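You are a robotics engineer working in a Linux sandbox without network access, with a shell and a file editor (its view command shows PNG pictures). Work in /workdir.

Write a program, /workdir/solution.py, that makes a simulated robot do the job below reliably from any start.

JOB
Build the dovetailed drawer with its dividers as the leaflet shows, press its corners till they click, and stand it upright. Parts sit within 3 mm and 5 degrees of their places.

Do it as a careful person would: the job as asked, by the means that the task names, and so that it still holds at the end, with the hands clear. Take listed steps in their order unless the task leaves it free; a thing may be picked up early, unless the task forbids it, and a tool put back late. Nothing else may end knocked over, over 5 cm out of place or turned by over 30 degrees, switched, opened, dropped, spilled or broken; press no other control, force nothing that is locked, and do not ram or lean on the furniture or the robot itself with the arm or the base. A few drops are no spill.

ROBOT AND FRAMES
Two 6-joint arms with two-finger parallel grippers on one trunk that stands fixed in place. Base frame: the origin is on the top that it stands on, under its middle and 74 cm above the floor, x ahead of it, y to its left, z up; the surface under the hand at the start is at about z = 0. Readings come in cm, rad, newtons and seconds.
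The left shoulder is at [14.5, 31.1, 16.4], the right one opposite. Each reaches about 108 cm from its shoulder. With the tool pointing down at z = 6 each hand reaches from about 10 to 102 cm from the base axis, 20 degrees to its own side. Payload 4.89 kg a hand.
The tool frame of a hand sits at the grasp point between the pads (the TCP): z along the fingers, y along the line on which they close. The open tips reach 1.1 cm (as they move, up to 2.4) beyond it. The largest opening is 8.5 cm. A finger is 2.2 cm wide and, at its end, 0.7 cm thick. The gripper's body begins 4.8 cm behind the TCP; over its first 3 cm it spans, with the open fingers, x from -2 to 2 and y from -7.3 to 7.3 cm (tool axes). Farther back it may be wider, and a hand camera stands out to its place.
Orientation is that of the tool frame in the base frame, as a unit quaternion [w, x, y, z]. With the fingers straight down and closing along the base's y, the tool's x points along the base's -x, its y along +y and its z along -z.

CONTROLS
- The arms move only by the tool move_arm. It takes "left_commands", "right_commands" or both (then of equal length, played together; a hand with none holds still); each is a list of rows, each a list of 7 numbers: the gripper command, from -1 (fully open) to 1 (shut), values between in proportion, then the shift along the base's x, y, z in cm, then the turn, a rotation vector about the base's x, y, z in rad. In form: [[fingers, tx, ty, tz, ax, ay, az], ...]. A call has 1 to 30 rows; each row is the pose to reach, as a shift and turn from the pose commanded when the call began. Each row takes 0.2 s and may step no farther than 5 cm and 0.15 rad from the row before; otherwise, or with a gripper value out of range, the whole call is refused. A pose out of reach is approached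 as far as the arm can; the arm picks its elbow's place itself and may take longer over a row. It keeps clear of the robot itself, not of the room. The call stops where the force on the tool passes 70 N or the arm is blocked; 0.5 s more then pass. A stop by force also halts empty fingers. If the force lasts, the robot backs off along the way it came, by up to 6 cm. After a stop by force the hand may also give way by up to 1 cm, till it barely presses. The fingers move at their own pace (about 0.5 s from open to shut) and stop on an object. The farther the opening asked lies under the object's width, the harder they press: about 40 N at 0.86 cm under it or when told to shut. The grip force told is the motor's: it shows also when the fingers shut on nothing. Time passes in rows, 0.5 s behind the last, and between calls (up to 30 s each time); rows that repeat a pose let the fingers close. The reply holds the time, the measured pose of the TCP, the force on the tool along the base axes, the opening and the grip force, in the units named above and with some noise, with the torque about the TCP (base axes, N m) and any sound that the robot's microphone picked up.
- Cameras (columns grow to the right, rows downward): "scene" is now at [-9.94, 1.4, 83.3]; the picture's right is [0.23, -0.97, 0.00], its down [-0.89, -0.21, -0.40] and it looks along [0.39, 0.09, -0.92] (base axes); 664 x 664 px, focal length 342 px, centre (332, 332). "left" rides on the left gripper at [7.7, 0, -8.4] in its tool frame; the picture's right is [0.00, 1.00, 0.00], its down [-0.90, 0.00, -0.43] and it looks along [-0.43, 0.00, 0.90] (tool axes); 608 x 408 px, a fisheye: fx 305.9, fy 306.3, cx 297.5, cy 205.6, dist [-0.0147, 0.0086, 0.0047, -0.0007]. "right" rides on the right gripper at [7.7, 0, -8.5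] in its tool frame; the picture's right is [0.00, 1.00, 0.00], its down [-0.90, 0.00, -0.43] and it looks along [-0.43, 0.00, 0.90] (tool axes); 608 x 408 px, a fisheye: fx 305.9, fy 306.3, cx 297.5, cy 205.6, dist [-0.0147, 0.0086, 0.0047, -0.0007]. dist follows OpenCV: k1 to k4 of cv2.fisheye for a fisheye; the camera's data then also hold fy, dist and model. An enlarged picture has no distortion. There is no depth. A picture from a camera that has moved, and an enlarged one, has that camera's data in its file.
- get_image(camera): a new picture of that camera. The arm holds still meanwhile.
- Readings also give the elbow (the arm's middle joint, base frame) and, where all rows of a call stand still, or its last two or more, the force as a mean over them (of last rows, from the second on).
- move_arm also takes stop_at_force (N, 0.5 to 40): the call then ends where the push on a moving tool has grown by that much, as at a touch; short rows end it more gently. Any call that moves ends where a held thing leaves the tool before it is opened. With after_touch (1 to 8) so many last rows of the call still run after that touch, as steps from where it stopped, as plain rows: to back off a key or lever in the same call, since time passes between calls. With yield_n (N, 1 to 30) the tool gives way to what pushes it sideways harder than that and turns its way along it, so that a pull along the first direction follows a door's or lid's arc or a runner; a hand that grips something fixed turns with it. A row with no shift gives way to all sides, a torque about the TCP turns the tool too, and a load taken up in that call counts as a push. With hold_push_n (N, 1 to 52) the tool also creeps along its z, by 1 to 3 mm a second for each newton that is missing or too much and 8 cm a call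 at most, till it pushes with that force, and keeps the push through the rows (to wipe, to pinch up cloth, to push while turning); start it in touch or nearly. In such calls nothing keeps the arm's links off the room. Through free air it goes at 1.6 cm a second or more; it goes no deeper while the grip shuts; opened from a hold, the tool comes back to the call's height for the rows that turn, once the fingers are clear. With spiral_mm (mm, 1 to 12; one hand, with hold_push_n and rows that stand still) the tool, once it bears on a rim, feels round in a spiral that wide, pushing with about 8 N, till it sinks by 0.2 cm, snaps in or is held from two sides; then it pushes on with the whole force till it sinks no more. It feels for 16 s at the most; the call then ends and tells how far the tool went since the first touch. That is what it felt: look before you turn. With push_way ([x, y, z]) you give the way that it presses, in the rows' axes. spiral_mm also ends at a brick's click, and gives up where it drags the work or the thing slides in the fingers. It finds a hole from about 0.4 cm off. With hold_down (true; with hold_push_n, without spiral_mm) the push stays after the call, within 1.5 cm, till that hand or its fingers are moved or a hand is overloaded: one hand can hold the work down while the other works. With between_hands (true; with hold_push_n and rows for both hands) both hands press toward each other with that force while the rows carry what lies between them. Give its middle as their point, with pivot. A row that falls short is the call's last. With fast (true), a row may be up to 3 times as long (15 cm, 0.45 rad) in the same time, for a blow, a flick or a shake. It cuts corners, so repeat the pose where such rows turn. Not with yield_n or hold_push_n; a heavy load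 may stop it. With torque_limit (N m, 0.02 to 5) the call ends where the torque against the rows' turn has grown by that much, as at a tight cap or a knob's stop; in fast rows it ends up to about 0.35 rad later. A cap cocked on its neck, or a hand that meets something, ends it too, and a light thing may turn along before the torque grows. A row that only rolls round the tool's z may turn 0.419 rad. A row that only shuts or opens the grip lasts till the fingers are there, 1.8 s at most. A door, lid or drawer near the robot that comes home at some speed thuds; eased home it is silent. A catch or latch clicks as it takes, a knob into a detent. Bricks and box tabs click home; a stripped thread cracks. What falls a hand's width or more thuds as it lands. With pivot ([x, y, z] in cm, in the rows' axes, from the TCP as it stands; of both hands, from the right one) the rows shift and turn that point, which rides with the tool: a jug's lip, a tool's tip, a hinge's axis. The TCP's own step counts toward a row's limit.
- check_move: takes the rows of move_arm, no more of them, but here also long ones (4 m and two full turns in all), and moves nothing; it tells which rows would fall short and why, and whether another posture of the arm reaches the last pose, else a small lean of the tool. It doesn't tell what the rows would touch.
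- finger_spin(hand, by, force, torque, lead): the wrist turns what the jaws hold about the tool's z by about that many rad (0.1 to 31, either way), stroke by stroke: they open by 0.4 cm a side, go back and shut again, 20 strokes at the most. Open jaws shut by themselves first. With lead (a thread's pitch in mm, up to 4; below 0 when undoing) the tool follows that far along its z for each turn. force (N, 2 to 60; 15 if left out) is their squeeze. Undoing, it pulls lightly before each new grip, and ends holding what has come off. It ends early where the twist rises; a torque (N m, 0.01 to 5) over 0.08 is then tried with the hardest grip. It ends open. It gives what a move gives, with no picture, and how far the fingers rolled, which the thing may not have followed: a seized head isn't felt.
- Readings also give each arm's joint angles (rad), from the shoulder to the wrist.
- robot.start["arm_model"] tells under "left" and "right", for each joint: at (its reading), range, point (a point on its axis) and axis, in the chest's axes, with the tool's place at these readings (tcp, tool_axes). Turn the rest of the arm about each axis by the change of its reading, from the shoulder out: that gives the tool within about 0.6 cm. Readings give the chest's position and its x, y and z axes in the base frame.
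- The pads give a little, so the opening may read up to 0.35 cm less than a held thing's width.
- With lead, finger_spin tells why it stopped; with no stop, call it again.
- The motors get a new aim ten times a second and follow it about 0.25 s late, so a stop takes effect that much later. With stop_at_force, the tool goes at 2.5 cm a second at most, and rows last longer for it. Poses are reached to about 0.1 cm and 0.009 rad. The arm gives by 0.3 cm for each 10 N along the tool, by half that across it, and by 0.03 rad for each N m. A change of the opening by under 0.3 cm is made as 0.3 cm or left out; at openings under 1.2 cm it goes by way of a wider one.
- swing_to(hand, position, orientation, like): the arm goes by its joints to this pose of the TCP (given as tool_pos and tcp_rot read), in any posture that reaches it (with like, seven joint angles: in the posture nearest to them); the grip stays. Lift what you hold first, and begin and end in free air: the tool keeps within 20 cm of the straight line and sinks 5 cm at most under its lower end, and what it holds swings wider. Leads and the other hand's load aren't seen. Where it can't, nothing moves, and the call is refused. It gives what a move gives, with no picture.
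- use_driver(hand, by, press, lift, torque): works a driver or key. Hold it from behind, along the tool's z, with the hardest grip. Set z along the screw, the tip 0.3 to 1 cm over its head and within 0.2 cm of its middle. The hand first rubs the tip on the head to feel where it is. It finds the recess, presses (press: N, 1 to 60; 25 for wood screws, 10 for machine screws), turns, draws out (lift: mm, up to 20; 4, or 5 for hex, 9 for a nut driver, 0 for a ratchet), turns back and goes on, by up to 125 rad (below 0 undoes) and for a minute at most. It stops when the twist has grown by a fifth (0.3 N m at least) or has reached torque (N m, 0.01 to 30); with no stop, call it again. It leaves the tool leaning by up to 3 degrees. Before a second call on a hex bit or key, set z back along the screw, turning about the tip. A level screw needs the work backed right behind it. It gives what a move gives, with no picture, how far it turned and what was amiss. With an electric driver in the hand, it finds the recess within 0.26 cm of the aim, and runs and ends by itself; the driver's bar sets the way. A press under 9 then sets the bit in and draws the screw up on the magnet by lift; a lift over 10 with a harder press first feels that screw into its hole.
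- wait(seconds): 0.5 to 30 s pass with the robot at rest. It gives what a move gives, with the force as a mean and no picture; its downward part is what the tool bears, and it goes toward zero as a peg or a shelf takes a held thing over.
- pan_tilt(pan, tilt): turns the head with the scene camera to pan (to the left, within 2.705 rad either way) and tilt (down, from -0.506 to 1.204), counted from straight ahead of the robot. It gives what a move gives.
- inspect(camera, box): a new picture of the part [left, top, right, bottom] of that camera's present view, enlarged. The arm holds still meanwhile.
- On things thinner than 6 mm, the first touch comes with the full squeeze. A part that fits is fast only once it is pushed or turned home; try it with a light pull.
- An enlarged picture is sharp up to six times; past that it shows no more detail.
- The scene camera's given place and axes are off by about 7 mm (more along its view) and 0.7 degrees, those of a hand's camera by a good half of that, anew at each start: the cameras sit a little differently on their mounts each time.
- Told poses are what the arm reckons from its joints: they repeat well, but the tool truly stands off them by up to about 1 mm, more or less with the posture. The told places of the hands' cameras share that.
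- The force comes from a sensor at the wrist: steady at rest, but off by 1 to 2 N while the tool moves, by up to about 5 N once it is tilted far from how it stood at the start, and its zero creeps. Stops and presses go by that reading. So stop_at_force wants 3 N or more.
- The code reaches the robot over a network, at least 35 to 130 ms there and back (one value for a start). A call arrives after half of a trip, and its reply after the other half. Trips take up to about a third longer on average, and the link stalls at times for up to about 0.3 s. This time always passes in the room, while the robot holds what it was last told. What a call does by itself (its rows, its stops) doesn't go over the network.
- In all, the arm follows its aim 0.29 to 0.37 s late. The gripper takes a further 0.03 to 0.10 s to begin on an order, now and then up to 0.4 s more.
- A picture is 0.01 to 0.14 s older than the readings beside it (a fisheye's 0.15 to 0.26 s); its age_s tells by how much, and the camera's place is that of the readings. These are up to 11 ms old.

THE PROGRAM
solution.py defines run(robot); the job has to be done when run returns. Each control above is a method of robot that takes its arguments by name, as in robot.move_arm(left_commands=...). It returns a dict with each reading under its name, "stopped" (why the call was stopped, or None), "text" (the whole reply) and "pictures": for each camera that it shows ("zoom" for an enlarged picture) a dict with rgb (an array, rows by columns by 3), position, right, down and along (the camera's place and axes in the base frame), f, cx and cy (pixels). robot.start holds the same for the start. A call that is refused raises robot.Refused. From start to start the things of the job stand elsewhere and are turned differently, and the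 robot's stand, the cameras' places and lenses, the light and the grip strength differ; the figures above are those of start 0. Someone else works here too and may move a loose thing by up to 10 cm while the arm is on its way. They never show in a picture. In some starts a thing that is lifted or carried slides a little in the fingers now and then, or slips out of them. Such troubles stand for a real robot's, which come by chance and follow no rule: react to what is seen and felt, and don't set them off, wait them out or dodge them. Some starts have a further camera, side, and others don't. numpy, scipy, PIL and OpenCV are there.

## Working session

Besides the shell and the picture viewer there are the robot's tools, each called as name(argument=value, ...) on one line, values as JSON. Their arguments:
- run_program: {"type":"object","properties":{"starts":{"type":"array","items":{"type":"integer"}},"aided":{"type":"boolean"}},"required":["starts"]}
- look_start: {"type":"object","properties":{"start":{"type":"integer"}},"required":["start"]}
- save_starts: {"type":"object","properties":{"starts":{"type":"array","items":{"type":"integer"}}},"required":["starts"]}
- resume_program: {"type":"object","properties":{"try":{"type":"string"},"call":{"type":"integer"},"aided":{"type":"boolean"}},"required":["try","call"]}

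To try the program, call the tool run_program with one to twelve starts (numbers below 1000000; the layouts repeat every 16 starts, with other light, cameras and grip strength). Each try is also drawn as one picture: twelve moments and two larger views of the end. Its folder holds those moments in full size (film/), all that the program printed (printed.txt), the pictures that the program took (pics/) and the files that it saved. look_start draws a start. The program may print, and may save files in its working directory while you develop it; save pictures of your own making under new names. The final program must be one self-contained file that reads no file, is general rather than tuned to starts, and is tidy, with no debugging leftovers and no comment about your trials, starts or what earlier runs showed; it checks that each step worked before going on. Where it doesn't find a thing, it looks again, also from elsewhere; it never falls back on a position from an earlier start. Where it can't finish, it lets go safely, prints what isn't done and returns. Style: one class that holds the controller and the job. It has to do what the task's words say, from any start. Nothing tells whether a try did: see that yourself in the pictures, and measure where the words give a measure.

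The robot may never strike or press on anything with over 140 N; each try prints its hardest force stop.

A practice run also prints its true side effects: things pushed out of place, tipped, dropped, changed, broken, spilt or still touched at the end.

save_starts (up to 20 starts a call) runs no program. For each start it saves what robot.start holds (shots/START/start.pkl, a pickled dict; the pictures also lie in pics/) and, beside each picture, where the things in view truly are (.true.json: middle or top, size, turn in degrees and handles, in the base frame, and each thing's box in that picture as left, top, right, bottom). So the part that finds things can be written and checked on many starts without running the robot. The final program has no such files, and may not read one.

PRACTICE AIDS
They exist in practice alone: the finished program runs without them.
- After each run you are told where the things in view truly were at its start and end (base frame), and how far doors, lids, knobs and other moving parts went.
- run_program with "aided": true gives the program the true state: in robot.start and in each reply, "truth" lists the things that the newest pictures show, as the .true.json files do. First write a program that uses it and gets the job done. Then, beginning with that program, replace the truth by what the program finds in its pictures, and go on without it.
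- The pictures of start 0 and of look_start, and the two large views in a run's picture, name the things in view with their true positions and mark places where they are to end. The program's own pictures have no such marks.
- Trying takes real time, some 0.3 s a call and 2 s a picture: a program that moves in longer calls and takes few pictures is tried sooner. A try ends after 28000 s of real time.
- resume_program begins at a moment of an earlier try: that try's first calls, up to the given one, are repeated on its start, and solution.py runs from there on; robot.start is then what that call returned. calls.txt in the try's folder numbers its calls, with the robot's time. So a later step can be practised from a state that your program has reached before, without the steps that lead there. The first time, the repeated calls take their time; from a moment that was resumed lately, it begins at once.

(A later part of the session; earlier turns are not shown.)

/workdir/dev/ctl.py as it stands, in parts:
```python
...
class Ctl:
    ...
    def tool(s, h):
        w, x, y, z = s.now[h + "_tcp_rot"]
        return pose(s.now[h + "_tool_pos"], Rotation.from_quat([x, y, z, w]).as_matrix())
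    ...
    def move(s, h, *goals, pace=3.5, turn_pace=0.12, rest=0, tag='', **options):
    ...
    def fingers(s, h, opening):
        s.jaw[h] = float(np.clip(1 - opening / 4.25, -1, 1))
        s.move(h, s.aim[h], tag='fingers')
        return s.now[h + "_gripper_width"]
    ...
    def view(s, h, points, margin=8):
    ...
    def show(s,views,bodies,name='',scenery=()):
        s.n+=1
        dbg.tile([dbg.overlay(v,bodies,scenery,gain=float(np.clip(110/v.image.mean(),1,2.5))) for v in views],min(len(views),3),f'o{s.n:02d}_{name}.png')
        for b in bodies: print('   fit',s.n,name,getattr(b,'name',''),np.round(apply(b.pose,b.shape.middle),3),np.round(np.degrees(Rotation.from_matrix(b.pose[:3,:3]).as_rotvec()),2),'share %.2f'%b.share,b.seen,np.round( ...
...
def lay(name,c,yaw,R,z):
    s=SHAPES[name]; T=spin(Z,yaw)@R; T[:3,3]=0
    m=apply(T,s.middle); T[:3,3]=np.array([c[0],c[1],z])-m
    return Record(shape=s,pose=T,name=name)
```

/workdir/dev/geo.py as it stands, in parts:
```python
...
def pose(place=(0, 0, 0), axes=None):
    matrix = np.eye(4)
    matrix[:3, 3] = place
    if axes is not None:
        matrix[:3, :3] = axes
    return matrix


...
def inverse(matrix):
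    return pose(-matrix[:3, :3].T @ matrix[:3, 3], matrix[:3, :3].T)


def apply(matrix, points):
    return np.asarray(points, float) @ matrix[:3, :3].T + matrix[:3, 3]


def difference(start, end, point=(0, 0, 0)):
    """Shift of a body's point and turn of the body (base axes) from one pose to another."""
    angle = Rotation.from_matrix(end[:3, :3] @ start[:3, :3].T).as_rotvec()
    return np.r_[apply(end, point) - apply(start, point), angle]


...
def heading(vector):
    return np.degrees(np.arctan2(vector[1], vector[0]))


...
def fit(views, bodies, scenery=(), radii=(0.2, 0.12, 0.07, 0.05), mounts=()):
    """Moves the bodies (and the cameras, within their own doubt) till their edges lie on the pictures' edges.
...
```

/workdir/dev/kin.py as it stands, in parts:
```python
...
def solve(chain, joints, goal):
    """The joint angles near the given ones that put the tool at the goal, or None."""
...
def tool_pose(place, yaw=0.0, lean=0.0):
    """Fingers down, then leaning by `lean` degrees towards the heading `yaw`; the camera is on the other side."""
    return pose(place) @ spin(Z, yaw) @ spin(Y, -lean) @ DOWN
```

```bash
cd /workdir; ls; ls dev runs; wc -l dev/*.py; cat solution.py
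```

```text
dev
pics
runs
shots
solution.py
start0
dev:
__pycache__
ctl.py
dbg.py
geo.py
kin.py
lib0.py
models.py
mont.py
reach2.pkl
state0.pkl
t1.py
t2.py
t3.py
t4.py

runs:
002_start1
003_start0
004_start0
005_start0
006_start0
007_start0
008_start0
009_start0
010_start0
   93 dev/ctl.py
   40 dev/dbg.py
  306 dev/geo.py
   34 dev/kin.py
   49 dev/lib0.py
   66 dev/models.py
   12 dev/mont.py
   30 dev/t1.py
   35 dev/t2.py
   10 dev/t3.py
   27 dev/t4.py
  702 total
import sys,os,pickle,itertools
sys.path.insert(0,'/workdir/dev')
from ctl import *
def run(robot):
    s=Ctl(robot); I=np.eye(4)
    side=lay('left side',[31.9,9.3],156,I,.7)
    s.move('right',tool_pose([35,-12,26]))
    s.move('right',tool_pose([35,9,26]))
    s.calibrate('right',side)
    s.move('right',tool_pose([35,-30,30]),tool_pose([32,-55,30]))
    s.calibrate('left',side)
    h='left'
    # finger reach by touching the bare top
    for w,lean in ((7,0),(5.6,0),(0,0),(5.6,-45)):
        s.move(h,tool_pose([42,56,8],0,lean)); s.fingers(h,w); s.move(h,tool_pose([42,56,3],0,lean),rest=2)
        s.move(h,tool_pose([42,56,.5],0,lean),pace=.15,stop_at_force=4,tag='touch'); s.wait(h)
        s.move(h,shift(z=4)@s.aim[h],rest=2,tag='up')
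    s.move(h,tool_pose([40,40,15]))
    pickle.dump((s.mount,side),open('/workdir/dev/state0.pkl','wb'))
```

```bash
cd /workdir/dev; cat geo.py
```

```text
import itertools
from types import SimpleNamespace as Record

import cv2
import numpy as np
from scipy.spatial import ConvexHull
from scipy.spatial.transform import Rotation

# ---------------------------------------------------------------- rigid motions (cm, rad)

X, Y, Z = np.eye(3)


def pose(place=(0, 0, 0), axes=None):
    matrix = np.eye(4)
    matrix[:3, 3] = place
    if axes is not None:
        matrix[:3, :3] = axes
    return matrix


def shift(x=0.0, y=0.0, z=0.0):
    return pose((x, y, z))


def turn(vector, about=(0, 0, 0)):
    """Rotation by a rotation vector about a point."""
    axes = Rotation.from_rotvec(vector).as_matrix()
    return pose(np.asarray(about) - axes @ about, axes)


def spin(axis, degrees, about=(0, 0, 0)):
    return turn(np.asarray(axis) * np.radians(degrees), about)


def inverse(matrix):
    return pose(-matrix[:3, :3].T @ matrix[:3, 3], matrix[:3, :3].T)


def apply(matrix, points):
    return np.asarray(points, float) @ matrix[:3, :3].T + matrix[:3, 3]


def difference(start, end, point=(0, 0, 0)):
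    """Shift of a body's point and turn of the body (base axes) from one pose to another."""
    angle = Rotation.from_matrix(end[:3, :3] @ start[:3, :3].T).as_rotvec()
    return np.r_[apply(end, point) - apply(start, point), angle]


def moved(matrix, step, point=(0, 0, 0)):
    """The pose after such a shift and turn."""
    return pose(step[:3]) @ turn(step[3:], apply(matrix, point)) @ matrix


def heading(vector):
    return np.degrees(np.arctan2(vector[1], vector[0]))


# ---------------------------------------------------------------- solids


def block(xs, ys, zs):
    return np.array(list(itertools.product(xs, ys, zs)), float)


def bulk(pieces):
    """A union of convex pieces, each given by its corners."""
    faces = [np.unique(ConvexHull(corners).equations.round(6), axis=0) for corners in pieces]
    most = max(map(len, faces))
    corners = np.vstack(pieces)
    low, high = corners.min(0), corners.max(0)
    return Record(planes=np.array([np.vstack([f, np.repeat(f[:1], most - len(f), 0)]) for f in faces]),
                  middle=(low + high) / 2, box=block(*zip(low, high)))


def distance(shape, points):
    """How far points (in the shape's frame) are outside it; an underestimate off its corners."""
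    return (shape.planes[..., :3] @ points.T + shape.planes[..., 3:]).max(1).min(0)


def solid(pieces, spacing=0.5):
    """A bulk with samples along its true edges, to be found in pictures."""
    shape, segments = bulk(pieces), []
    for corners in pieces:
        hull = ConvexHull(corners)
        for i, (triangle, others) in enumerate(zip(hull.simplices, hull.neighbors)):
            for k, j in enumerate(others):
                if j > i and hull.equations[i, :3] @ hull.equations[j, :3] < 0.999:
                    segments.append(corners[np.delete(triangle, k)])
    samples = []
    for a, b in segments:
        length = np.linalg.norm(b - a)
        count = max(2, int(round(length / spacing))) if length > 0.3 else 0
        samples += [np.r_[a + (b - a) * (i + 0.5) / count, (b - a) / length, length / count / 2]
                    for i in range(count)]
    samples = np.array(samples)
    across = np.cross(samples[:, 3:6], [0.53, 0.61, 0.59])
    across /= np.linalg.norm(across, axis=1, keepdims=True)
    filled = np.zeros(len(samples))
    for angle in np.arange(24) * np.pi / 12:
        probe = samples[:, :3] + 0.01 * (np.cos(angle) * across + np.sin(angle) * np.cross(samples[:, 3:6], across))
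        filled += distance(shape, probe) < 1e-5
    samples = samples[(abs(filled - 12) > 1) & (filled < 23)]
    samples = samples[np.unique(samples[:, :3].round(2), axis=0, return_index=True)[1]]
    shape.points, shape.tangents, shape.reach = samples[:, :3], samples[:, 3:6], samples[:, 6]
    return shape


def hidden(shape, place, points, eye):
    """Which points the solid hides from the eye."""
    back = inverse(place)
    points, eye = apply(back, points), apply(back, eye)
    normals, offsets = shape.planes[..., :3], shape.planes[..., 3:] + 0.004
    start, slope = normals @ points.T + offsets, normals @ (eye - points).T
    with np.errstate(divide="ignore", invalid="ignore"):
        crossing = -start / slope
    enter = np.where(slope < 0, crossing, 0).max(1)
    leave = np.where(slope >= 0, crossing, 1).min(1)
    return (np.maximum(enter, 0) < np.minimum(leave, 1)).any(0)


# ---------------------------------------------------------------- pictures


def project(view, points):
    local = apply(inverse(view.pose), points)
    return local[..., :2] / np.maximum(local[..., 2:], 1e-3) * view.f + view.centre


def sample(image, pixels):
    flat = pixels.reshape(len(pixels), -1, 2).astype(np.float32)
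    values = cv2.remap(image, flat[..., 0], flat[..., 1], cv2.INTER_LINEAR, borderMode=cv2.BORDER_REPLICATE)
    return values.reshape(pixels.shape[:-1] + image.shape[2:])


def visible_edges(view, body, scenery):
    """The edge samples of a body that the view shows: place, pixel, pixel normal, pixel half length."""
    shape = body.shape
    points = apply(body.pose, shape.points)
    pixels = project(view, points)
    ends = project(view, points + shape.tangents @ body.pose[:3, :3].T * shape.reach[:, None]) - pixels
    reach = np.linalg.norm(ends, axis=1)
    depth = apply(inverse(view.pose), points)[:, 2]
    keep = (depth > 3) & (reach > 1) & (pixels > 6).all(1) & (pixels < np.array(view.image.shape[1::-1]) - 7).all(1)
    for other in [body] + [b for b in scenery if b is not body] + view.screens:
        index = np.flatnonzero(keep)
        keep[index] = ~hidden(other.shape, other.pose, points[index], view.pose[:3, 3])
    normals = ends[keep][:, ::-1] * [1, -1] / reach[keep, None]
    return Record(points=points[keep], pixels=pixels[keep], normals=normals, reach=reach[keep],
                  scale=view.f / depth[keep], index=np.flatnonzero(keep))


def edge_profiles(view, edges, span):
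    """Colour contrast across each edge sample, for pixel offsets from -span to span."""
    offsets = np.arange(-span - 1, span + 2)
    along = edges.normals[:, ::-1] * [-1, 1] * np.minimum(edges.reach, 14)[:, None] * 0.85
    grid = (edges.pixels[:, None, None] + offsets[:, None, None] * edges.normals[:, None, None]
            + np.linspace(-1, 1, 11)[:, None] * along[:, None, None])
    colours = sample(view.image, grid).mean(2)
    return np.linalg.norm(colours[:, 2:] - colours[:, :-2], axis=2)


def match_edges(view, edges, radius):
    """Offset (px) and trust of the picture edge that best answers each sample within the radius (cm)."""
    window = np.maximum(radius * edges.scale, 2.0)[:, None]
    span = int(min(window.max(), 40)) + 4
    contrast = edge_profiles(view, edges, span)
    offsets = np.arange(-span + 1, span)
    left, middle, right = contrast[:, :-2], contrast[:, 1:-1], contrast[:, 2:]
    peaks = (middle >= left) & (middle > right) & (abs(offsets) <= window + 0.5)
    merit = peaks * np.sqrt(middle) * np.exp(-(offsets / window) ** 2)
    rows, best = np.arange(len(merit)), merit.argmax(1)
    left, middle, right = left[rows, best], middle[rows, best], right[rows, best]
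    found = offsets[best] + 0.5 * (left - right) / np.minimum(left - 2 * middle + right, -1e-6)
    floor = np.percentile(contrast, 25, axis=1)
    strength = np.maximum(middle - floor - view.grain, 0) * (merit[rows, best] > 0)
    return np.clip(found, -span, span), strength ** 2 / (strength ** 2 + (3 * view.grain) ** 2)


def lonely(edge_sets):
    """Trust in each sample: low where another edge runs close beside it and blurs into it."""
    pixels, normals, reach = (np.concatenate([getattr(e, k) for e in edge_sets]) for k in ("pixels", "normals", "reach"))
    result = []
    for edges in edge_sets:
        gap = pixels[None] - edges.pixels[:, None]
        across = abs(np.einsum("ijk,ik->ij", gap, edges.normals))
        along = abs(gap[..., 0] * edges.normals[:, 1:] - gap[..., 1] * edges.normals[:, :1])
        close = (across > 0.7) & (across < 4.5) & (along < reach + 1) & (abs(edges.normals @ normals.T) > 0.9)
        result.append(np.where(close.any(1), 0.08, 1.0))
    return result


def fit(views, bodies, scenery=(), radii=(0.2, 0.12, 0.07, 0.05), mounts=()):
    """Moves the bodies (and the cameras, within their own doubt) till their edges lie on the pictures' edges.

    Bodies, stances and mounts each have a pose and a doubt: the spread of shift and turn, in their own axes,
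    about where they are on entry.  Each body is left with the share of its edges that were found."""
    stances = list({id(v.stance): v.stance for v in views}.values())
    unknowns = list(bodies) + stances + list(mounts)
    slot = {id(u): slice(6 * i, 6 * i + 6) for i, u in enumerate(unknowns)}
    pivots = [b.shape.middle for b in bodies] + [np.zeros(3)] * (len(unknowns) - len(bodies))
    priors = [getattr(u, "told", u.pose) for u in unknowns]
    everything = list(bodies) + list(scenery)

    def levers(points, gradient, centre):
        return np.hstack([gradient, np.cross(points - centre, gradient)])

    for radius in radii:
        rows, errors, trusts, spreads, owners = [], [], [], [], []
        for view in views:
            view.pose = view.stance.pose @ view.mount.pose
            sets = [visible_edges(view, body, everything) for body in bodies]
            for number, (body, edges, clear) in enumerate(zip(bodies, sets, lonely(sets))):
                if len(edges.points) == 0:
                    continue
                found, trust = match_edges(view, edges, radius)
                slant = np.einsum("ij,ij->i", edges.normals, edges.pixels - view.centre) / view.f
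                gradient = np.c_[edges.normals, -slant] @ view.pose[:3, :3].T * edges.scale[:, None]
                row = np.zeros((len(found), 6 * len(unknowns)))
                row[:, slot[id(body)]] = levers(edges.points, gradient, apply(body.pose, body.shape.middle))
                row[:, slot[id(view.stance)]] = -levers(edges.points, gradient, view.stance.pose[:3, 3])
                if id(view.mount) in slot:
                    local = levers(edges.points, gradient, view.pose[:3, 3]).reshape(-1, 2, 3)
                    row[:, slot[id(view.mount)]] = -(local @ view.stance.pose[:3, :3]).reshape(-1, 6)
                rows.append(row)
                errors.append(found)
                trusts.append(np.c_[trust, clear])
                spreads.append(np.c_[np.hypot(0.6, 0.012 * edges.scale), np.hypot(0.5, 0.3 * radius * edges.scale)])
                owners.append(np.full(len(found), number))
        if not rows:
            for body in bodies:
                body.share, body.seen = 0.0, 0
            return
        rows, errors, trusts, spreads, owners = map(np.concatenate, (rows, errors, trusts, spreads, owners))
        belief, pull = np.zeros((rows.shape[1],) * 2), np.zeros(rows.shape[1])
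        for unknown, pivot, prior in zip(unknowns, pivots, priors):
            axes = np.kron(np.eye(2), prior[:3, :3])
            k = slot[id(unknown)]
            belief[k, k] = axes @ np.diag(np.asarray(unknown.doubt, float) ** -2) @ axes.T
            pull[k] = belief[k, k] @ difference(unknown.pose, prior, pivot)
        step = np.zeros(rows.shape[1])
        for loose in (3, 2, 1, 1, 1):
            inlier = 1 / (1 + ((errors - rows @ step) / (loose * spreads[:, 1])) ** 2) ** 2
            weighted = rows.T * (trusts.prod(1) * inlier / spreads[:, 0] ** 2)
            information = weighted @ rows + belief
            step = np.linalg.solve(information, weighted @ errors + pull)
        for unknown, pivot in zip(unknowns, pivots):
            unknown.pose = moved(unknown.pose, step[slot[id(unknown)]], pivot)
    for view in views:
        view.pose = view.stance.pose @ view.mount.pose
    good = (abs(errors - rows @ step) < 2 * spreads[:, 1]) * trusts[:, 0]
    spread = np.sqrt(np.diag(np.linalg.inv(information)))
    for number, body in enumerate(bodies):
        mine = owners == number
        body.seen = int(mine.sum())
        body.share = float(good[mine].mean()) if body.seen else 0.0
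        body.spread = spread[slot[id(body)]]


def search(views, body, steps, scenery=(), blur=0.1):
    """Moves a body by the one of the steps (shift and turn, base axes) that lays its edges on the most contrast."""
    steps = np.asarray(steps, float)
    score = np.zeros(len(steps))
    centre = apply(body.pose, body.shape.middle)
    turns = Rotation.from_rotvec(steps[:, 3:]).as_matrix()
    for view in views:
        edges = visible_edges(view, body, scenery)
        if len(edges.points) == 0:
            continue
        pick = slice(None, None, len(edges.points) // 250 + 1)
        sigma = max(0.5 * blur * np.median(edges.scale), 0.8)
        smooth = cv2.GaussianBlur(view.image, (0, 0), sigma)
        dx, dy = (cv2.Sobel(smooth, cv2.CV_32F, *order) * (sigma / 4) for order in ((1, 0), (0, 1)))
        tensor = np.dstack([(dx * dx).sum(2), (dx * dy).sum(2), (dy * dy).sum(2)])
        nx, ny = edges.normals[pick].T
        for k in range(0, len(steps), 2000):
            points = (edges.points[pick] - centre) @ turns[k:k + 2000].transpose(0, 2, 1) + centre + steps[k:k + 2000, None, :3]
            t = sample(tensor, project(view, points))
            across = t[..., 0] * nx * nx + 2 * t[..., 1] * nx * ny + t[..., 2] * ny * ny
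            aligned = np.sqrt(np.maximum(3 * across - 2 * (t[..., 0] + t[..., 2]), 0))
            score[k:k + 2000] += (aligned / (aligned + 12)).sum(1) * pick.step
    body.pose = moved(body.pose, steps[score.argmax()], body.shape.middle)
    return score.max()


def lattice(*axes):
    """All sums of steps along the given (direction of six numbers, half range, pitch)."""
    steps = np.zeros((1, 6))
    for direction, half, pitch in axes:
        count = int(round(half / pitch))
        steps = (steps[:, None] + np.outer(np.arange(-count, count + 1) * pitch, direction)).reshape(-1, 6)
    return steps


def make_view(picture, stance, mount):
    image = picture["rgb"].astype(np.float32)
    smooth = cv2.GaussianBlur(image, (0, 0), 0.8)
    band = cv2.blur(smooth, (9, 1))
    grain = np.percentile(np.linalg.norm(band[2:] - band[:-2], axis=2), 50)
    return Record(image=smooth, stance=stance, mount=mount, pose=stance.pose @ mount.pose, f=picture["f"],
                  centre=np.array([picture["cx"], picture["cy"]]) - 0.5, grain=max(1.5 * grain, 1.2), screens=[])


def camera_pose(picture):
    axes = Rotation.from_matrix(np.c_[picture["right"], picture["down"], picture["along"]]).as_matrix()
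    return pose(picture["position"], axes)
```

```bash
cd /workdir/dev; cat models.py kin.py ctl.py dbg.py mont.py
```

```text
from geo import *
# Drawer frame: x from front to back, y from its underside to its open top, z from its left side to its right.
HEIGHT, WIDTH, INSIDE, THICK = 5.6, 18.9, 9.3, 1.0
GROOVE, GROOVE_DEPTH = (0.94, 1.43), 0.42
PLAY = 0.03
DADOS, DADO_WIDTH, DADO_DEPTH = (WIDTH / 2 - 2.89, WIDTH / 2 + 2.89), 0.67, 0.4
SLOTS = (-3.2, 3.2)
WALLS = {"front": Record(way=-1, thick=1.4, flare=0.2, tails=((0.82, 2.32), (3.28, 4.78))),
         "back": Record(way=1, thick=1.0, flare=0.19, tails=((0.815, 4.585),))}


def side_pieces(outer, inner):
    floor = inner + np.sign(outer - inner) * GROOVE_DEPTH
    xs = (-INSIDE - 0 + PLAY, INSIDE - PLAY)
    pieces = [block(xs, (0, HEIGHT), (outer, floor)), block(xs, (0, GROOVE[0]), (floor, inner)),
              block(xs, (GROOVE[1], HEIGHT), (floor, inner))]
    for wall in WALLS.values():
        for low, high in wall.tails:
            pieces.append(np.vstack([block([wall.way * xs[1]], (low, high), (outer, inner)),
                                     block([wall.way * (INSIDE + wall.thick)], (low - wall.flare, high + wall.flare), (outer, inner))]))
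    return pieces


def wall_pieces(wall):
    def depth(*values):
        return [wall.way * (INSIDE + v) for v in values]

    zs = (THICK, WIDTH - THICK)
    pieces = [block(depth(GROOVE_DEPTH, wall.thick), (0, HEIGHT), zs), block(depth(0, GROOVE_DEPTH), (0, GROOVE[0]), zs)]
    cuts = [zs[0]] + [z + s * DADO_WIDTH / 2 for z in DADOS for s in (-1, 1)] + [zs[1]]
    pieces += [block(depth(0, GROOVE_DEPTH), (GROOVE[1], HEIGHT), cuts[i:i + 2]) for i in (0, 2, 4)]
    cuts = [(0, 0)] + [(y + s * PLAY, y + s * (PLAY + wall.flare)) for tail in wall.tails for y, s in zip(tail, (-1, 1))] + [(HEIGHT, HEIGHT)]
    for low, high in zip(cuts[::2], cuts[1::2]):
        for root, tip, way in ((zs[0], 0, 1), (zs[1], WIDTH, -1)):
            pieces.append(np.vstack([block(depth(d), (low[k] + ease, high[k] - ease), levels)
                                     for ease, levels in ((0, (root, tip + way * 0.12)), (0.12, [tip]))
                                     for k, d in enumerate((ease, wall.thick - ease))]))
    return pieces


def knob_piece():
    angles = np.arange(8) * np.pi / 4
    return np.array([[-INSIDE - d, 2.95 + 0.95 * np.cos(a), WIDTH / 2 + 0.95 * np.sin(a)] for a in angles for d in (1.4, 3.0)])


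BOTTOM_Y = sum(GROOVE) / 2
def bottom_pieces():
    def plate(x, z, half):
        return block((-x, x), (BOTTOM_Y - half, BOTTOM_Y + half), (WIDTH / 2 - z, WIDTH / 2 + z))
    return [np.vstack([plate(9.05, 8.45, 0.2), plate(9.05, 8.85, 0.08)]),
            np.vstack([plate(9.4, 7.3, 0.2), plate(9.25, 8.45, 0.2), plate(9.65, 7.3, 0.08), plate(9.47, 8.45, 0.08)])]


def divider_pieces(half, slots, way):
    """Own frame: x along it, y across it, z up from its lower edge; way tells which edge is slotted."""
    def bar(xs, low, high):
        return np.vstack([block(xs, (-0.3, 0.3), (low + 0.1 * (low == 0), high - 0.1 * (high == 3.8))),
                          block(xs, (-0.2, 0.2), (low, high))])
    cuts = [-half] + [x + s * 0.34 for x in slots for s in (-1, 1)] + [half]
    return [bar(cuts[i:i + 2], *((0, 3.8) if i % 2 == 0 else (0, 1.9) if way > 0 else (1.9, 3.8))) for i in range(5)]


SHAPES = {"left side": solid(side_pieces(0, THICK)), "right side": solid(side_pieces(WIDTH, WIDTH - THICK)),
          "front": solid(wall_pieces(WALLS["front"])), "back": solid(wall_pieces(WALLS["back"])),
          "bottom": solid(bottom_pieces()), "long": solid(divider_pieces(9.65, SLOTS, 1)),
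          "short": solid(divider_pieces(8.4, (-2.89, 2.89), -1))}
from geo import *
def make_chain(start, hand):
    model = start["arm_model"][hand]
    used = [0, 1, 3, 4, 5, 6]
    chest = pose(start["chest position"], np.array(start["chest axes"]).T)
    axes = np.array(model["axis"])[used] @ chest[:3, :3].T
    axes /= np.linalg.norm(axes, axis=1, keepdims=True)
    tool = chest @ pose(model["tcp"], Rotation.from_matrix(np.array(model["tool_axes"]).T).as_matrix())
    return Record(at=np.array(model["at"])[used], limits=np.array(model["range"])[used], axes=axes,
                  points=apply(chest, np.array(model["point"])[used]), tool=tool, used=used)
def forward(chain, joints):
    """The tool's pose, and a point on and the direction of each joint's axis."""
    motion, points, axes = np.eye(4), [], []
    for point, axis, angle in zip(chain.points, chain.axes, joints - chain.at):
        points.append(apply(motion, point))
        axes.append(motion[:3, :3] @ axis)
        step = cv2.Rodrigues(axis * angle)[0]
        motion = motion @ pose(point - step @ point, step)
    return motion @ chain.tool, np.array(points), np.array(axes)
def solve(chain, joints, goal):
    """The joint angles near the given ones that put the tool at the goal, or None."""
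    for _ in range(25):
        tool, points, axes = forward(chain, joints)
        error = np.r_[goal[:3, 3] - tool[:3, 3], 20 * cv2.Rodrigues(goal[:3, :3] @ tool[:3, :3].T)[0][:, 0]]
        if np.linalg.norm(error) < 0.05:
            return joints
        jacobian = np.c_[np.cross(axes, tool[:3, 3] - points), 20 * axes].T
        step = np.linalg.solve(jacobian.T @ jacobian + 0.05 * np.eye(6), jacobian.T @ error)
        joints = joints + step * min(1, 0.4 / abs(step).max())
    return None
DOWN = pose(axes=np.diag([-1.0, 1.0, -1.0]))
def tool_pose(place, yaw=0.0, lean=0.0):
    """Fingers down, then leaning by `lean` degrees towards the heading `yaw`; the camera is on the other side."""
    return pose(place) @ spin(Z, yaw) @ spin(Y, -lean) @ DOWN
from geo import *
from kin import *
from models import *
import dbg
E=np.eye(6)
HANDS=("left","right")
def tip_reach(opening):
    return 2.4 - 5.7 + np.sqrt(5.7 ** 2 - max(opening / 2 - 0.63, 0) ** 2)
def gripper_pieces(opening):
    tip, half = tip_reach(opening), opening / 2
    pieces = [block((-3.8, 3.8), (-4.3, 4.3), (-14.2, -6.3)), block((-2, 2), (-3.7, 3.7), (-6.3, -4.8))]
    for s in (-1, 1):
        root = block((-1.5, 1.5), (s * (half - 0.05), s * (half + 2.2)), [tip - 3.8])
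        pieces += [np.vstack([root, block((-1.2, 1.2), (s * (half - 0.05), s * (half + 0.9)), [tip + 0.1])]),
                   np.vstack([root, block((-2, 2), (s * 0.5, s * 6.5), [-6.5])])]
    return pieces
class Ctl:
    def __init__(s, robot):
        s.robot, s.now = robot, robot.start
        s.chain = {h: make_chain(robot.start, h) for h in HANDS}
        s.aim = {h: s.tool(h) for h in HANDS}
        s.jaw = {h: -1.0 if s.now[h+'_gripper_width']>8.3 else 1.0 if s.now[h+'_grasp_force']>10 else 1-s.now[h+'_gripper_width']/4.25 for h in HANDS}
        s.mount = {h: Record(pose=np.eye(4), doubt=[.4, .4, .7] + [.007] * 3) for h in HANDS}
        s.eye = {'left': pose([7.75,0,-8.45],np.array([[0,1,0],[-0.903,0,-0.4297],[-0.4297,0,0.903]]).T)}; s.eye['right']=s.eye['left']
        s.lens = dict(f=305.9,fy=306.3,cx=297.5,cy=205.6,dist=[-0.0147, 0.0086, 0.0047, -0.0007])
        s.n=0
    def tool(s, h):
        w, x, y, z = s.now[h + "_tcp_rot"]
        return pose(s.now[h + "_tool_pos"], Rotation.from_quat([x, y, z, w]).as_matrix())
    def log(s,h,t=''):
        r=s.now
        extra={k:v for k,v in r.items() if not k.startswith(('left_','right_','chest','head','text','pictures','clock','stopped','truth')) and 'joints allow' not in k}
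        print(f"{r['clock']:6.1f} {h[0]} {t} p{r[h+'_tool_pos']} e{np.round(difference(s.aim[h],s.tool(h))*[1,1,1,1e3,1e3,1e3],2).tolist()[:3]} F{r[h+'_force']} T{r[h+'_ft_torque']} w{r[h+'_gripper_width']} g{r[h+'_grasp_force']}",r['stopped'] or '',extra or '')
    def move(s, h, *goals, pace=3.5, turn_pace=0.12, rest=0, tag='', **options):
        path, last = [], s.aim[h]
        for goal in goals:
            step = difference(last, goal)
            count = int(max(np.linalg.norm(step[:3]) / pace, np.linalg.norm(step[3:]) / turn_pace) + 0.999) or 1
            path += [moved(last, step * (i + 1) / count) for i in range(count)]
            last = goal
        path += [last] * rest
        for k in range(0, len(path), 24):
            rows = [[s.jaw[h]] + difference(s.aim[h], p).tolist() for p in path[k:k + 24]]
            s.now = s.robot.move_arm(**{h + "_commands": rows}, **options)
            s.aim[h] = path[k:k + 24][-1]
            s.log(h,tag)
            if s.now["stopped"] or (np.linalg.norm(s.aim[h][:3,3]-s.tool(h)[:3,3])>.25 and np.linalg.norm(s.now[h+'_force'])<5):
                s.aim[h] = s.tool(h)
                return False
        return True
    def fingers(s, h, opening):
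        s.jaw[h] = float(np.clip(1 - opening / 4.25, -1, 1))
        s.move(h, s.aim[h], tag='fingers')
        return s.now[h + "_gripper_width"]
    def wait(s,h,t=.5):
        s.now=s.robot.wait(seconds=t); s.log(h,'wait')
    def view(s, h, points, margin=8):
        local = apply(inverse(s.tool(h) @ s.eye[h] @ s.mount[h].pose), points)
        radius = np.hypot(local[:, 0], local[:, 1])
        angle = np.arctan2(radius, local[:, 2])
        bent = angle * np.polyval(list(s.lens["dist"][::-1]) + [1], angle ** 2) / np.maximum(radius, 1e-9)
        pixels = local[:, :2] * bent[:, None] * s.lens["f"] + [s.lens["cx"], s.lens["cy"]]
        middle, half = (pixels.max(0) + pixels.min(0)) / 2, np.maximum(np.ptp(pixels, axis=0) / 2 + margin, 50)
        box = np.clip([middle - half, middle + half], 0, [608, 408]).astype(int).ravel().tolist()
        picture = s.robot.inspect(camera=h, box=box)["pictures"]["zoom"]
        told = camera_pose(picture)
        view = make_view(picture, Record(pose=told, told=told, doubt=[.01] * 3 + [.0003] * 3), s.mount[h])
        view.screens = [Record(shape=bulk(gripper_pieces(s.now[k + "_gripper_width"])), pose=s.tool(k)) for k in HANDS]
        return view
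    def show(s,views,bodies,name='',scenery=()):
        s.n+=1
        dbg.tile([dbg.overlay(v,bodies,scenery,gain=float(np.clip(110/v.image.mean(),1,2.5))) for v in views],min(len(views),3),f'o{s.n:02d}_{name}.png')
        for b in bodies: print('   fit',s.n,name,getattr(b,'name',''),np.round(apply(b.pose,b.shape.middle),3),np.round(np.degrees(Rotation.from_matrix(b.pose[:3,:3]).as_rotvec()),2),'share %.2f'%b.share,b.seen,np.round(b.spread,3))
    def calibrate(s,h,side,yaws=(-80,0,80)):
        c=apply(side.pose,side.shape.middle); views=[]
        for place,yaw in [((0,0),y) for y in yaws]+[((-4,10 if h=='left' else -10),yaws[1]),((2,-10 if h=='left' else 6),yaws[1])]:
            s.move(h,tool_pose([c[0]+place[0],c[1]+place[1],22],yaw),rest=2)
            v=s.view(h,apply(side.pose,side.shape.box),20)
            if place!=(0,0): v.stance.doubt=[.03]*3+[.0005]*3
            probe=Record(shape=side.shape,pose=side.pose)
            search([v],probe,lattice((E[0],1.5,.25),(E[1],1.5,.25),(E[2],1,.5),(E[5],.04,.02)),blur=.3)
            v.stance.pose=side.pose@inverse(probe.pose)@v.stance.pose
            views.append(v)
        side.doubt=[2,2,.02,.004,.004,.1]
        s.mount[h].told=np.eye(4)
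        fit(views,[side],mounts=[s.mount[h]],radii=(.35,.25,.15,.1,.06))
        s.show(views,[side],'cal')
        print('mount',h,np.round(difference(np.eye(4),s.mount[h].pose),4).tolist())
        for v in views: print('  stance',np.round(difference(v.stance.told,v.stance.pose),4))
def lay(name,c,yaw,R,z):
    s=SHAPES[name]; T=spin(Z,yaw)@R; T[:3,3]=0
    m=apply(T,s.middle); T[:3,3]=np.array([c[0],c[1],z])-m
    return Record(shape=s,pose=T,name=name)
import json, numpy as np, cv2
from PIL import Image
from geo import *
def loadpic(f):
    p={k:(np.array(v) if isinstance(v,list) else v) for k,v in json.load(open(f[:-4]+'.json')).items()}
    p['rgb']=np.array(Image.open(f).convert('RGB')); return p
def overlay(view,bodies,scenery=(),k=1,gain=1.0):
    im=np.clip(view.image*gain,0,255).astype(np.uint8)
    if k!=1: im=cv2.resize(im,None,fx=k,fy=k,interpolation=cv2.INTER_CUBIC)
    cols=[(0,255,255),(255,0,255),(255,255,0),(0,255,0),(80,120,255),(255,80,80)]
    for i,b in enumerate(bodies):
        e=visible_edges(view,b,list(bodies)+list(scenery))
        for p,n,r in zip(e.pixels,e.normals,e.reach):
            t=np.array([-n[1],n[0]])*r*0.45
            a,c=((p-t+.5)*k-.5)*16,((p+t+.5)*k-.5)*16
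            cv2.line(im,tuple(a.astype(int).tolist()),tuple(c.astype(int).tolist()),cols[i%6],1,cv2.LINE_AA,4)
    return im
def tile(ims,cols,out='/workdir/pics/m.png'):
    h=max(i.shape[0] for i in ims);w=max(i.shape[1] for i in ims);rows=(len(ims)+cols-1)//cols
    M=np.zeros((rows*h,cols*w,3),np.uint8)
    for k,i in enumerate(ims): M[(k//cols)*h:(k//cols)*h+i.shape[0],(k%cols)*w:(k%cols)*w+i.shape[1]]=i
    Image.fromarray(M).save(out)
def residuals(views,body,scenery=(),radius=0.1,minn=2):
    """mean offset of each straight model edge, in cm along the model axis nearest to the picture normal"""
    out={}
    for v in views:
        e=visible_edges(v,body,scenery)
        if not len(e.points): continue
        f,t=match_edges(v,e,radius); c=lonely([e])[0]
        slant=np.einsum("ij,ij->i",e.normals,e.pixels-v.centre)/v.f
        g=np.c_[e.normals,-slant]@v.pose[:3,:3].T@body.pose[:3,:3]*e.scale[:,None]
        for i,j in enumerate(e.index):
            if t[i]<0.5 or c[i]<1: continue
            p=body.shape.points[j];d=body.shape.tangents[j];ax=int(abs(d).argmax())
            foot=p-d*(p[ax]/d[ax]) if abs(d[ax])>.999 else p.round(0)
            a=int(abs(g[i]).argmax())
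            out.setdefault(('xyz'[ax],tuple(np.round(foot,2).tolist()),'xyz'[a],round(float(np.sort(abs(g[i]))[1]/abs(g[i][a])),0)),[]).append((f[i]/g[i][a],p[a]))
    for k,l in sorted(out.items()):
        l=np.array(l)
        if len(l)>=minn: print(k,len(l),'model %.3f off %.3f sd %.3f'%(l[:,1].mean(),np.median(l[:,0]),l[:,0].std()))
import sys
from PIL import Image
def mont(files,out,cols=2,size=None):
    ims=[Image.open(f).convert('RGB') for f in files]
    if size: ims=[i.resize((size,int(size*i.height/i.width))) for i in ims]
    w=max(i.width for i in ims);h=max(i.height for i in ims)
    rows=(len(ims)+cols-1)//cols
    M=Image.new('RGB',(w*cols,h*rows))
    for k,i in enumerate(ims): M.paste(i,((k%cols)*w,(k//cols)*h))
    M.save(out)
if __name__=='__main__':
    mont(sys.argv[3:],'/workdir/pics/m.png',int(sys.argv[1]),int(sys.argv[2]) or None)
```

View /workdir/start0/pics/000_scene.png

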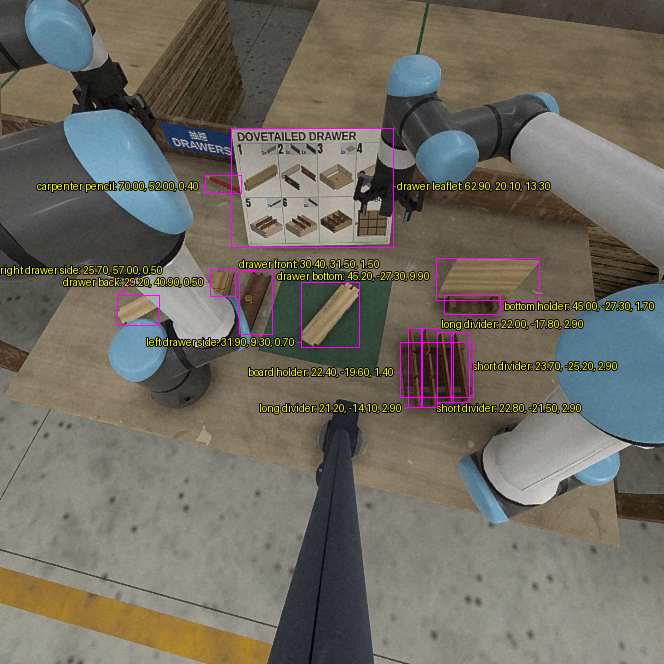

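```bash
cd /workdir; ls runs/010_start0 runs/010_start0/* | head -60; ls shots/0 shots/0/pics; cat runs/010_start0/calls.txt | tail -5; cat shots/0/pics/000_scene.true.json | head -c 3000
```

```text
runs/010_start0/calls.txt
runs/010_start0/film.png
runs/010_start0/o01_cal.png
runs/010_start0/o02_cal.png
runs/010_start0/printed.txt
runs/010_start0/solution.py

runs/010_start0:
calls.txt
film
film.png
o01_cal.png
o02_cal.png
pics
printed.txt
solution.py

runs/010_start0/film:
00_0s.png
01_7s.png
02_21s.png
03_28s.png
04_36s.png
05_43s.png
06_57s.png
07_63s.png
08_69s.png
09_75s.png
10_88s.png
11_88s.png

runs/010_start0/pics:
000_left.json
000_left.png
000_right.json
000_right.png
000_scene.json
000_scene.png
005_zoom.json
005_zoom.png
007_zoom.json
007_zoom.png
010_zoom.json
010_zoom.png
012_zoom.json
012_zoom.png
015_zoom.json
015_zoom.png
019_zoom.json
019_zoom.png
022_zoom.json
022_zoom.png
024_zoom.json
024_zoom.png
027_zoom.json
027_zoom.png
029_zoom.json
029_zoom.png
shots/0:
pics
start.pkl

shots/0/pics:
000_left.json
000_left.png
000_left.true.json
000_right.json
000_right.png
000_right.true.json
000_scene.json
000_scene.png
000_scene.true.json
44 81.3 s move_arm
45 83.5 s move_arm
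46 84.5 s wait
47 86.0 s move_arm
48 88.1 s move_arm
{"time_s": 0.0, "things": [{"name": "left drawer side", "centre": [31.9, 9.3, 0.7], "size": [21.0, 5.6, 1.0], "yaw": 156.0, "tilt": 0, "foot_top_z": [0.2, 1.2], "box": [301, 282, 359, 347]}, {"name": "drawer bottom", "centre": [45.2, -27.3, 9.9], "size": [19.3, 17.7, 0.4], "yaw": 101.0, "tilt": 91, "foot_top_z": [1.0, 18.7], "box": [436, 258, 539, 300]}, {"name": "long divider", "centre": [21.2, -14.1, 2.9], "size": [19.3, 0.6, 3.8], "yaw": 13.0, "tilt": 0, "foot_top_z": [1.0, 4.8], "box": [408, 328, 421, 407]}, {"name": "short divider", "centre": [22.8, -21.5, 2.9], "size": [16.8, 0.6, 3.8], "yaw": 13.0, "tilt": 0, "foot_top_z": [1.0, 4.8], "box": [437, 332, 453, 402]}, {"name": "long divider", "centre": [22.0, -17.8, 2.9], "size": [19.3, 0.6, 3.8], "yaw": 13.0, "tilt": 0, "foot_top_z": [1.0, 4.8], "box": [422, 328, 437, 407]}, {"name": "short divider", "centre": [23.7, -25.2, 2.9], "size": [16.8, 0.6, 3.8], "yaw": 13.0, "tilt": 0, "foot_top_z": [1.0, 4.8], "box": [451, 332, 469, 402]}, {"name": "drawer front", "centre": [30.4, 31.5, 1.5], "size": [3.0, 5.6, 18.9], "yaw": -86.0, "tilt": 90, "foot_top_z": [0.0, 3.0], "box": [239, 271, 272, 334]}, {"name": "drawer back", "centre": [29.2, 40.9, 0.5], "size": [1.0, 5.6, 18.9], "yaw": -84.0, "tilt": 90, "foot_top_z": [0.0, 1.0], "box": [210, 269, 235, 296]}, {"name": "right drawer side", "centre": [25.7, 57.0, 0.5], "size": [21.0, 5.6, 1.0], "yaw": 140.0, "tilt": 0, "foot_top_z": [0.0, 1.0], "box": [117, 295, 159, 325]}, {"name": "drawer leaflet", "centre": [62.9, 20.1, 13.3], "size": [42.0, 19.3, 26.5], "yaw": -76.0, "tilt": 0, "foot_top_z": [0.0, 26.5], "box": [231, 128, 393, 247]}, {"name": "bottom holder", "centre": [45.0, -27.3, 1.7], "size": [8.0, 14.0, 3.4], "yaw":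 11.0, "tilt": 0, "foot_top_z": [0.0, 3.4], "box": [444, 295, 500, 314]}, {"name": "carpenter pencil", "centre": [70.0, 52.0, 0.4], "size": [15.0, 1.3, 0.8], "yaw": 75.0, "tilt": 0, "foot_top_z": [0.0, 0.8], "box": [205, 175, 241, 193]}, {"name": "board holder", "centre": [22.4, -19.6, 1.4], "size": [16.0, 14.0, 2.8], "yaw": -77.0, "tilt": 0, "foot_top_z": [0.0, 2.8], "box": [400, 342, 473, 397]}]}
```

```bash
cd /workdir; cat > solution.py <<'EOF'
import sys,os,pickle,itertools
sys.path.insert(0,'/workdir/dev')
from ctl import *
def centre(b): return apply(b.pose,b.shape.middle)
def run(robot):
    s=Ctl(robot); I=np.eye(4); h='left'
    s.mount,side=pickle.load(open('/workdir/dev/state0.pkl','rb'))
    c=centre(side); yaw=heading(side.pose[:3,0]); print(c,yaw)
    chain=s.chain[h]; q=np.array(s.now[h+'_joint angles'])[chain.used]
    for y in (yaw,yaw-180,0,-180):
        qq=q
        for k in np.linspace(0,1,12): qq=solve(chain,qq,tool_pose([c[0],c[1],10],y*k))
        print(y,np.degrees(qq).round())
    s.fingers(h,7.2)
    s.move(h,tool_pose([c[0],c[1],14],0),tool_pose([c[0],c[1],14],yaw/2),tool_pose([c[0],c[1],14],yaw),rest=2)
    v=s.view(h,apply(side.pose,side.shape.box),20)
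    side.doubt=[.5,.5,.02,.004,.004,.05]; fit([v],[side]); s.show([v],[side],'side')
    c=centre(side); yaw=heading(side.pose[:3,0])
    s.move(h,tool_pose([c[0],c[1],2.35],yaw),pace=2,rest=2)
    s.fingers(h,0)
    grip=inverse(s.tool(h))@side.pose
    s.move(h,tool_pose([c[0],c[1],6],yaw),pace=1.5,rest=2)
    side.pose=s.tool(h)@grip; side.doubt=[.2,.2,.2,.02,.02,.02]
    v=s.view(h,apply(side.pose,side.shape.box),20); fit([v],[side]); s.show([v],[side],'held')
    print('grip change',difference(s.tool(h)@grip,side.pose,side.shape.middle).round(3))
    s.move(h,tool_pose([32,9,6],yaw/2),tool_pose([32,9,6],0),tool_pose([32,9,2.8],0),rest=2)
    s.move(h,tool_pose([32,9,2.0],0),pace=.15,stop_at_force=4,tag='down')
    s.fingers(h,7.2)
    s.move(h,tool_pose([32,9,16],0),rest=2)
    side=lay('left side',[32,9],0,I,.7); side.doubt=[.5,.5,.02,.004,.004,.05]
    v=s.view(h,apply(side.pose,side.shape.box),20); fit([v],[side]); s.show([v],[side],'laid')
    pickle.dump((s.mount,side),open('/workdir/dev/state1.pkl','wb'))
EOF
```

```text
(no output)
```

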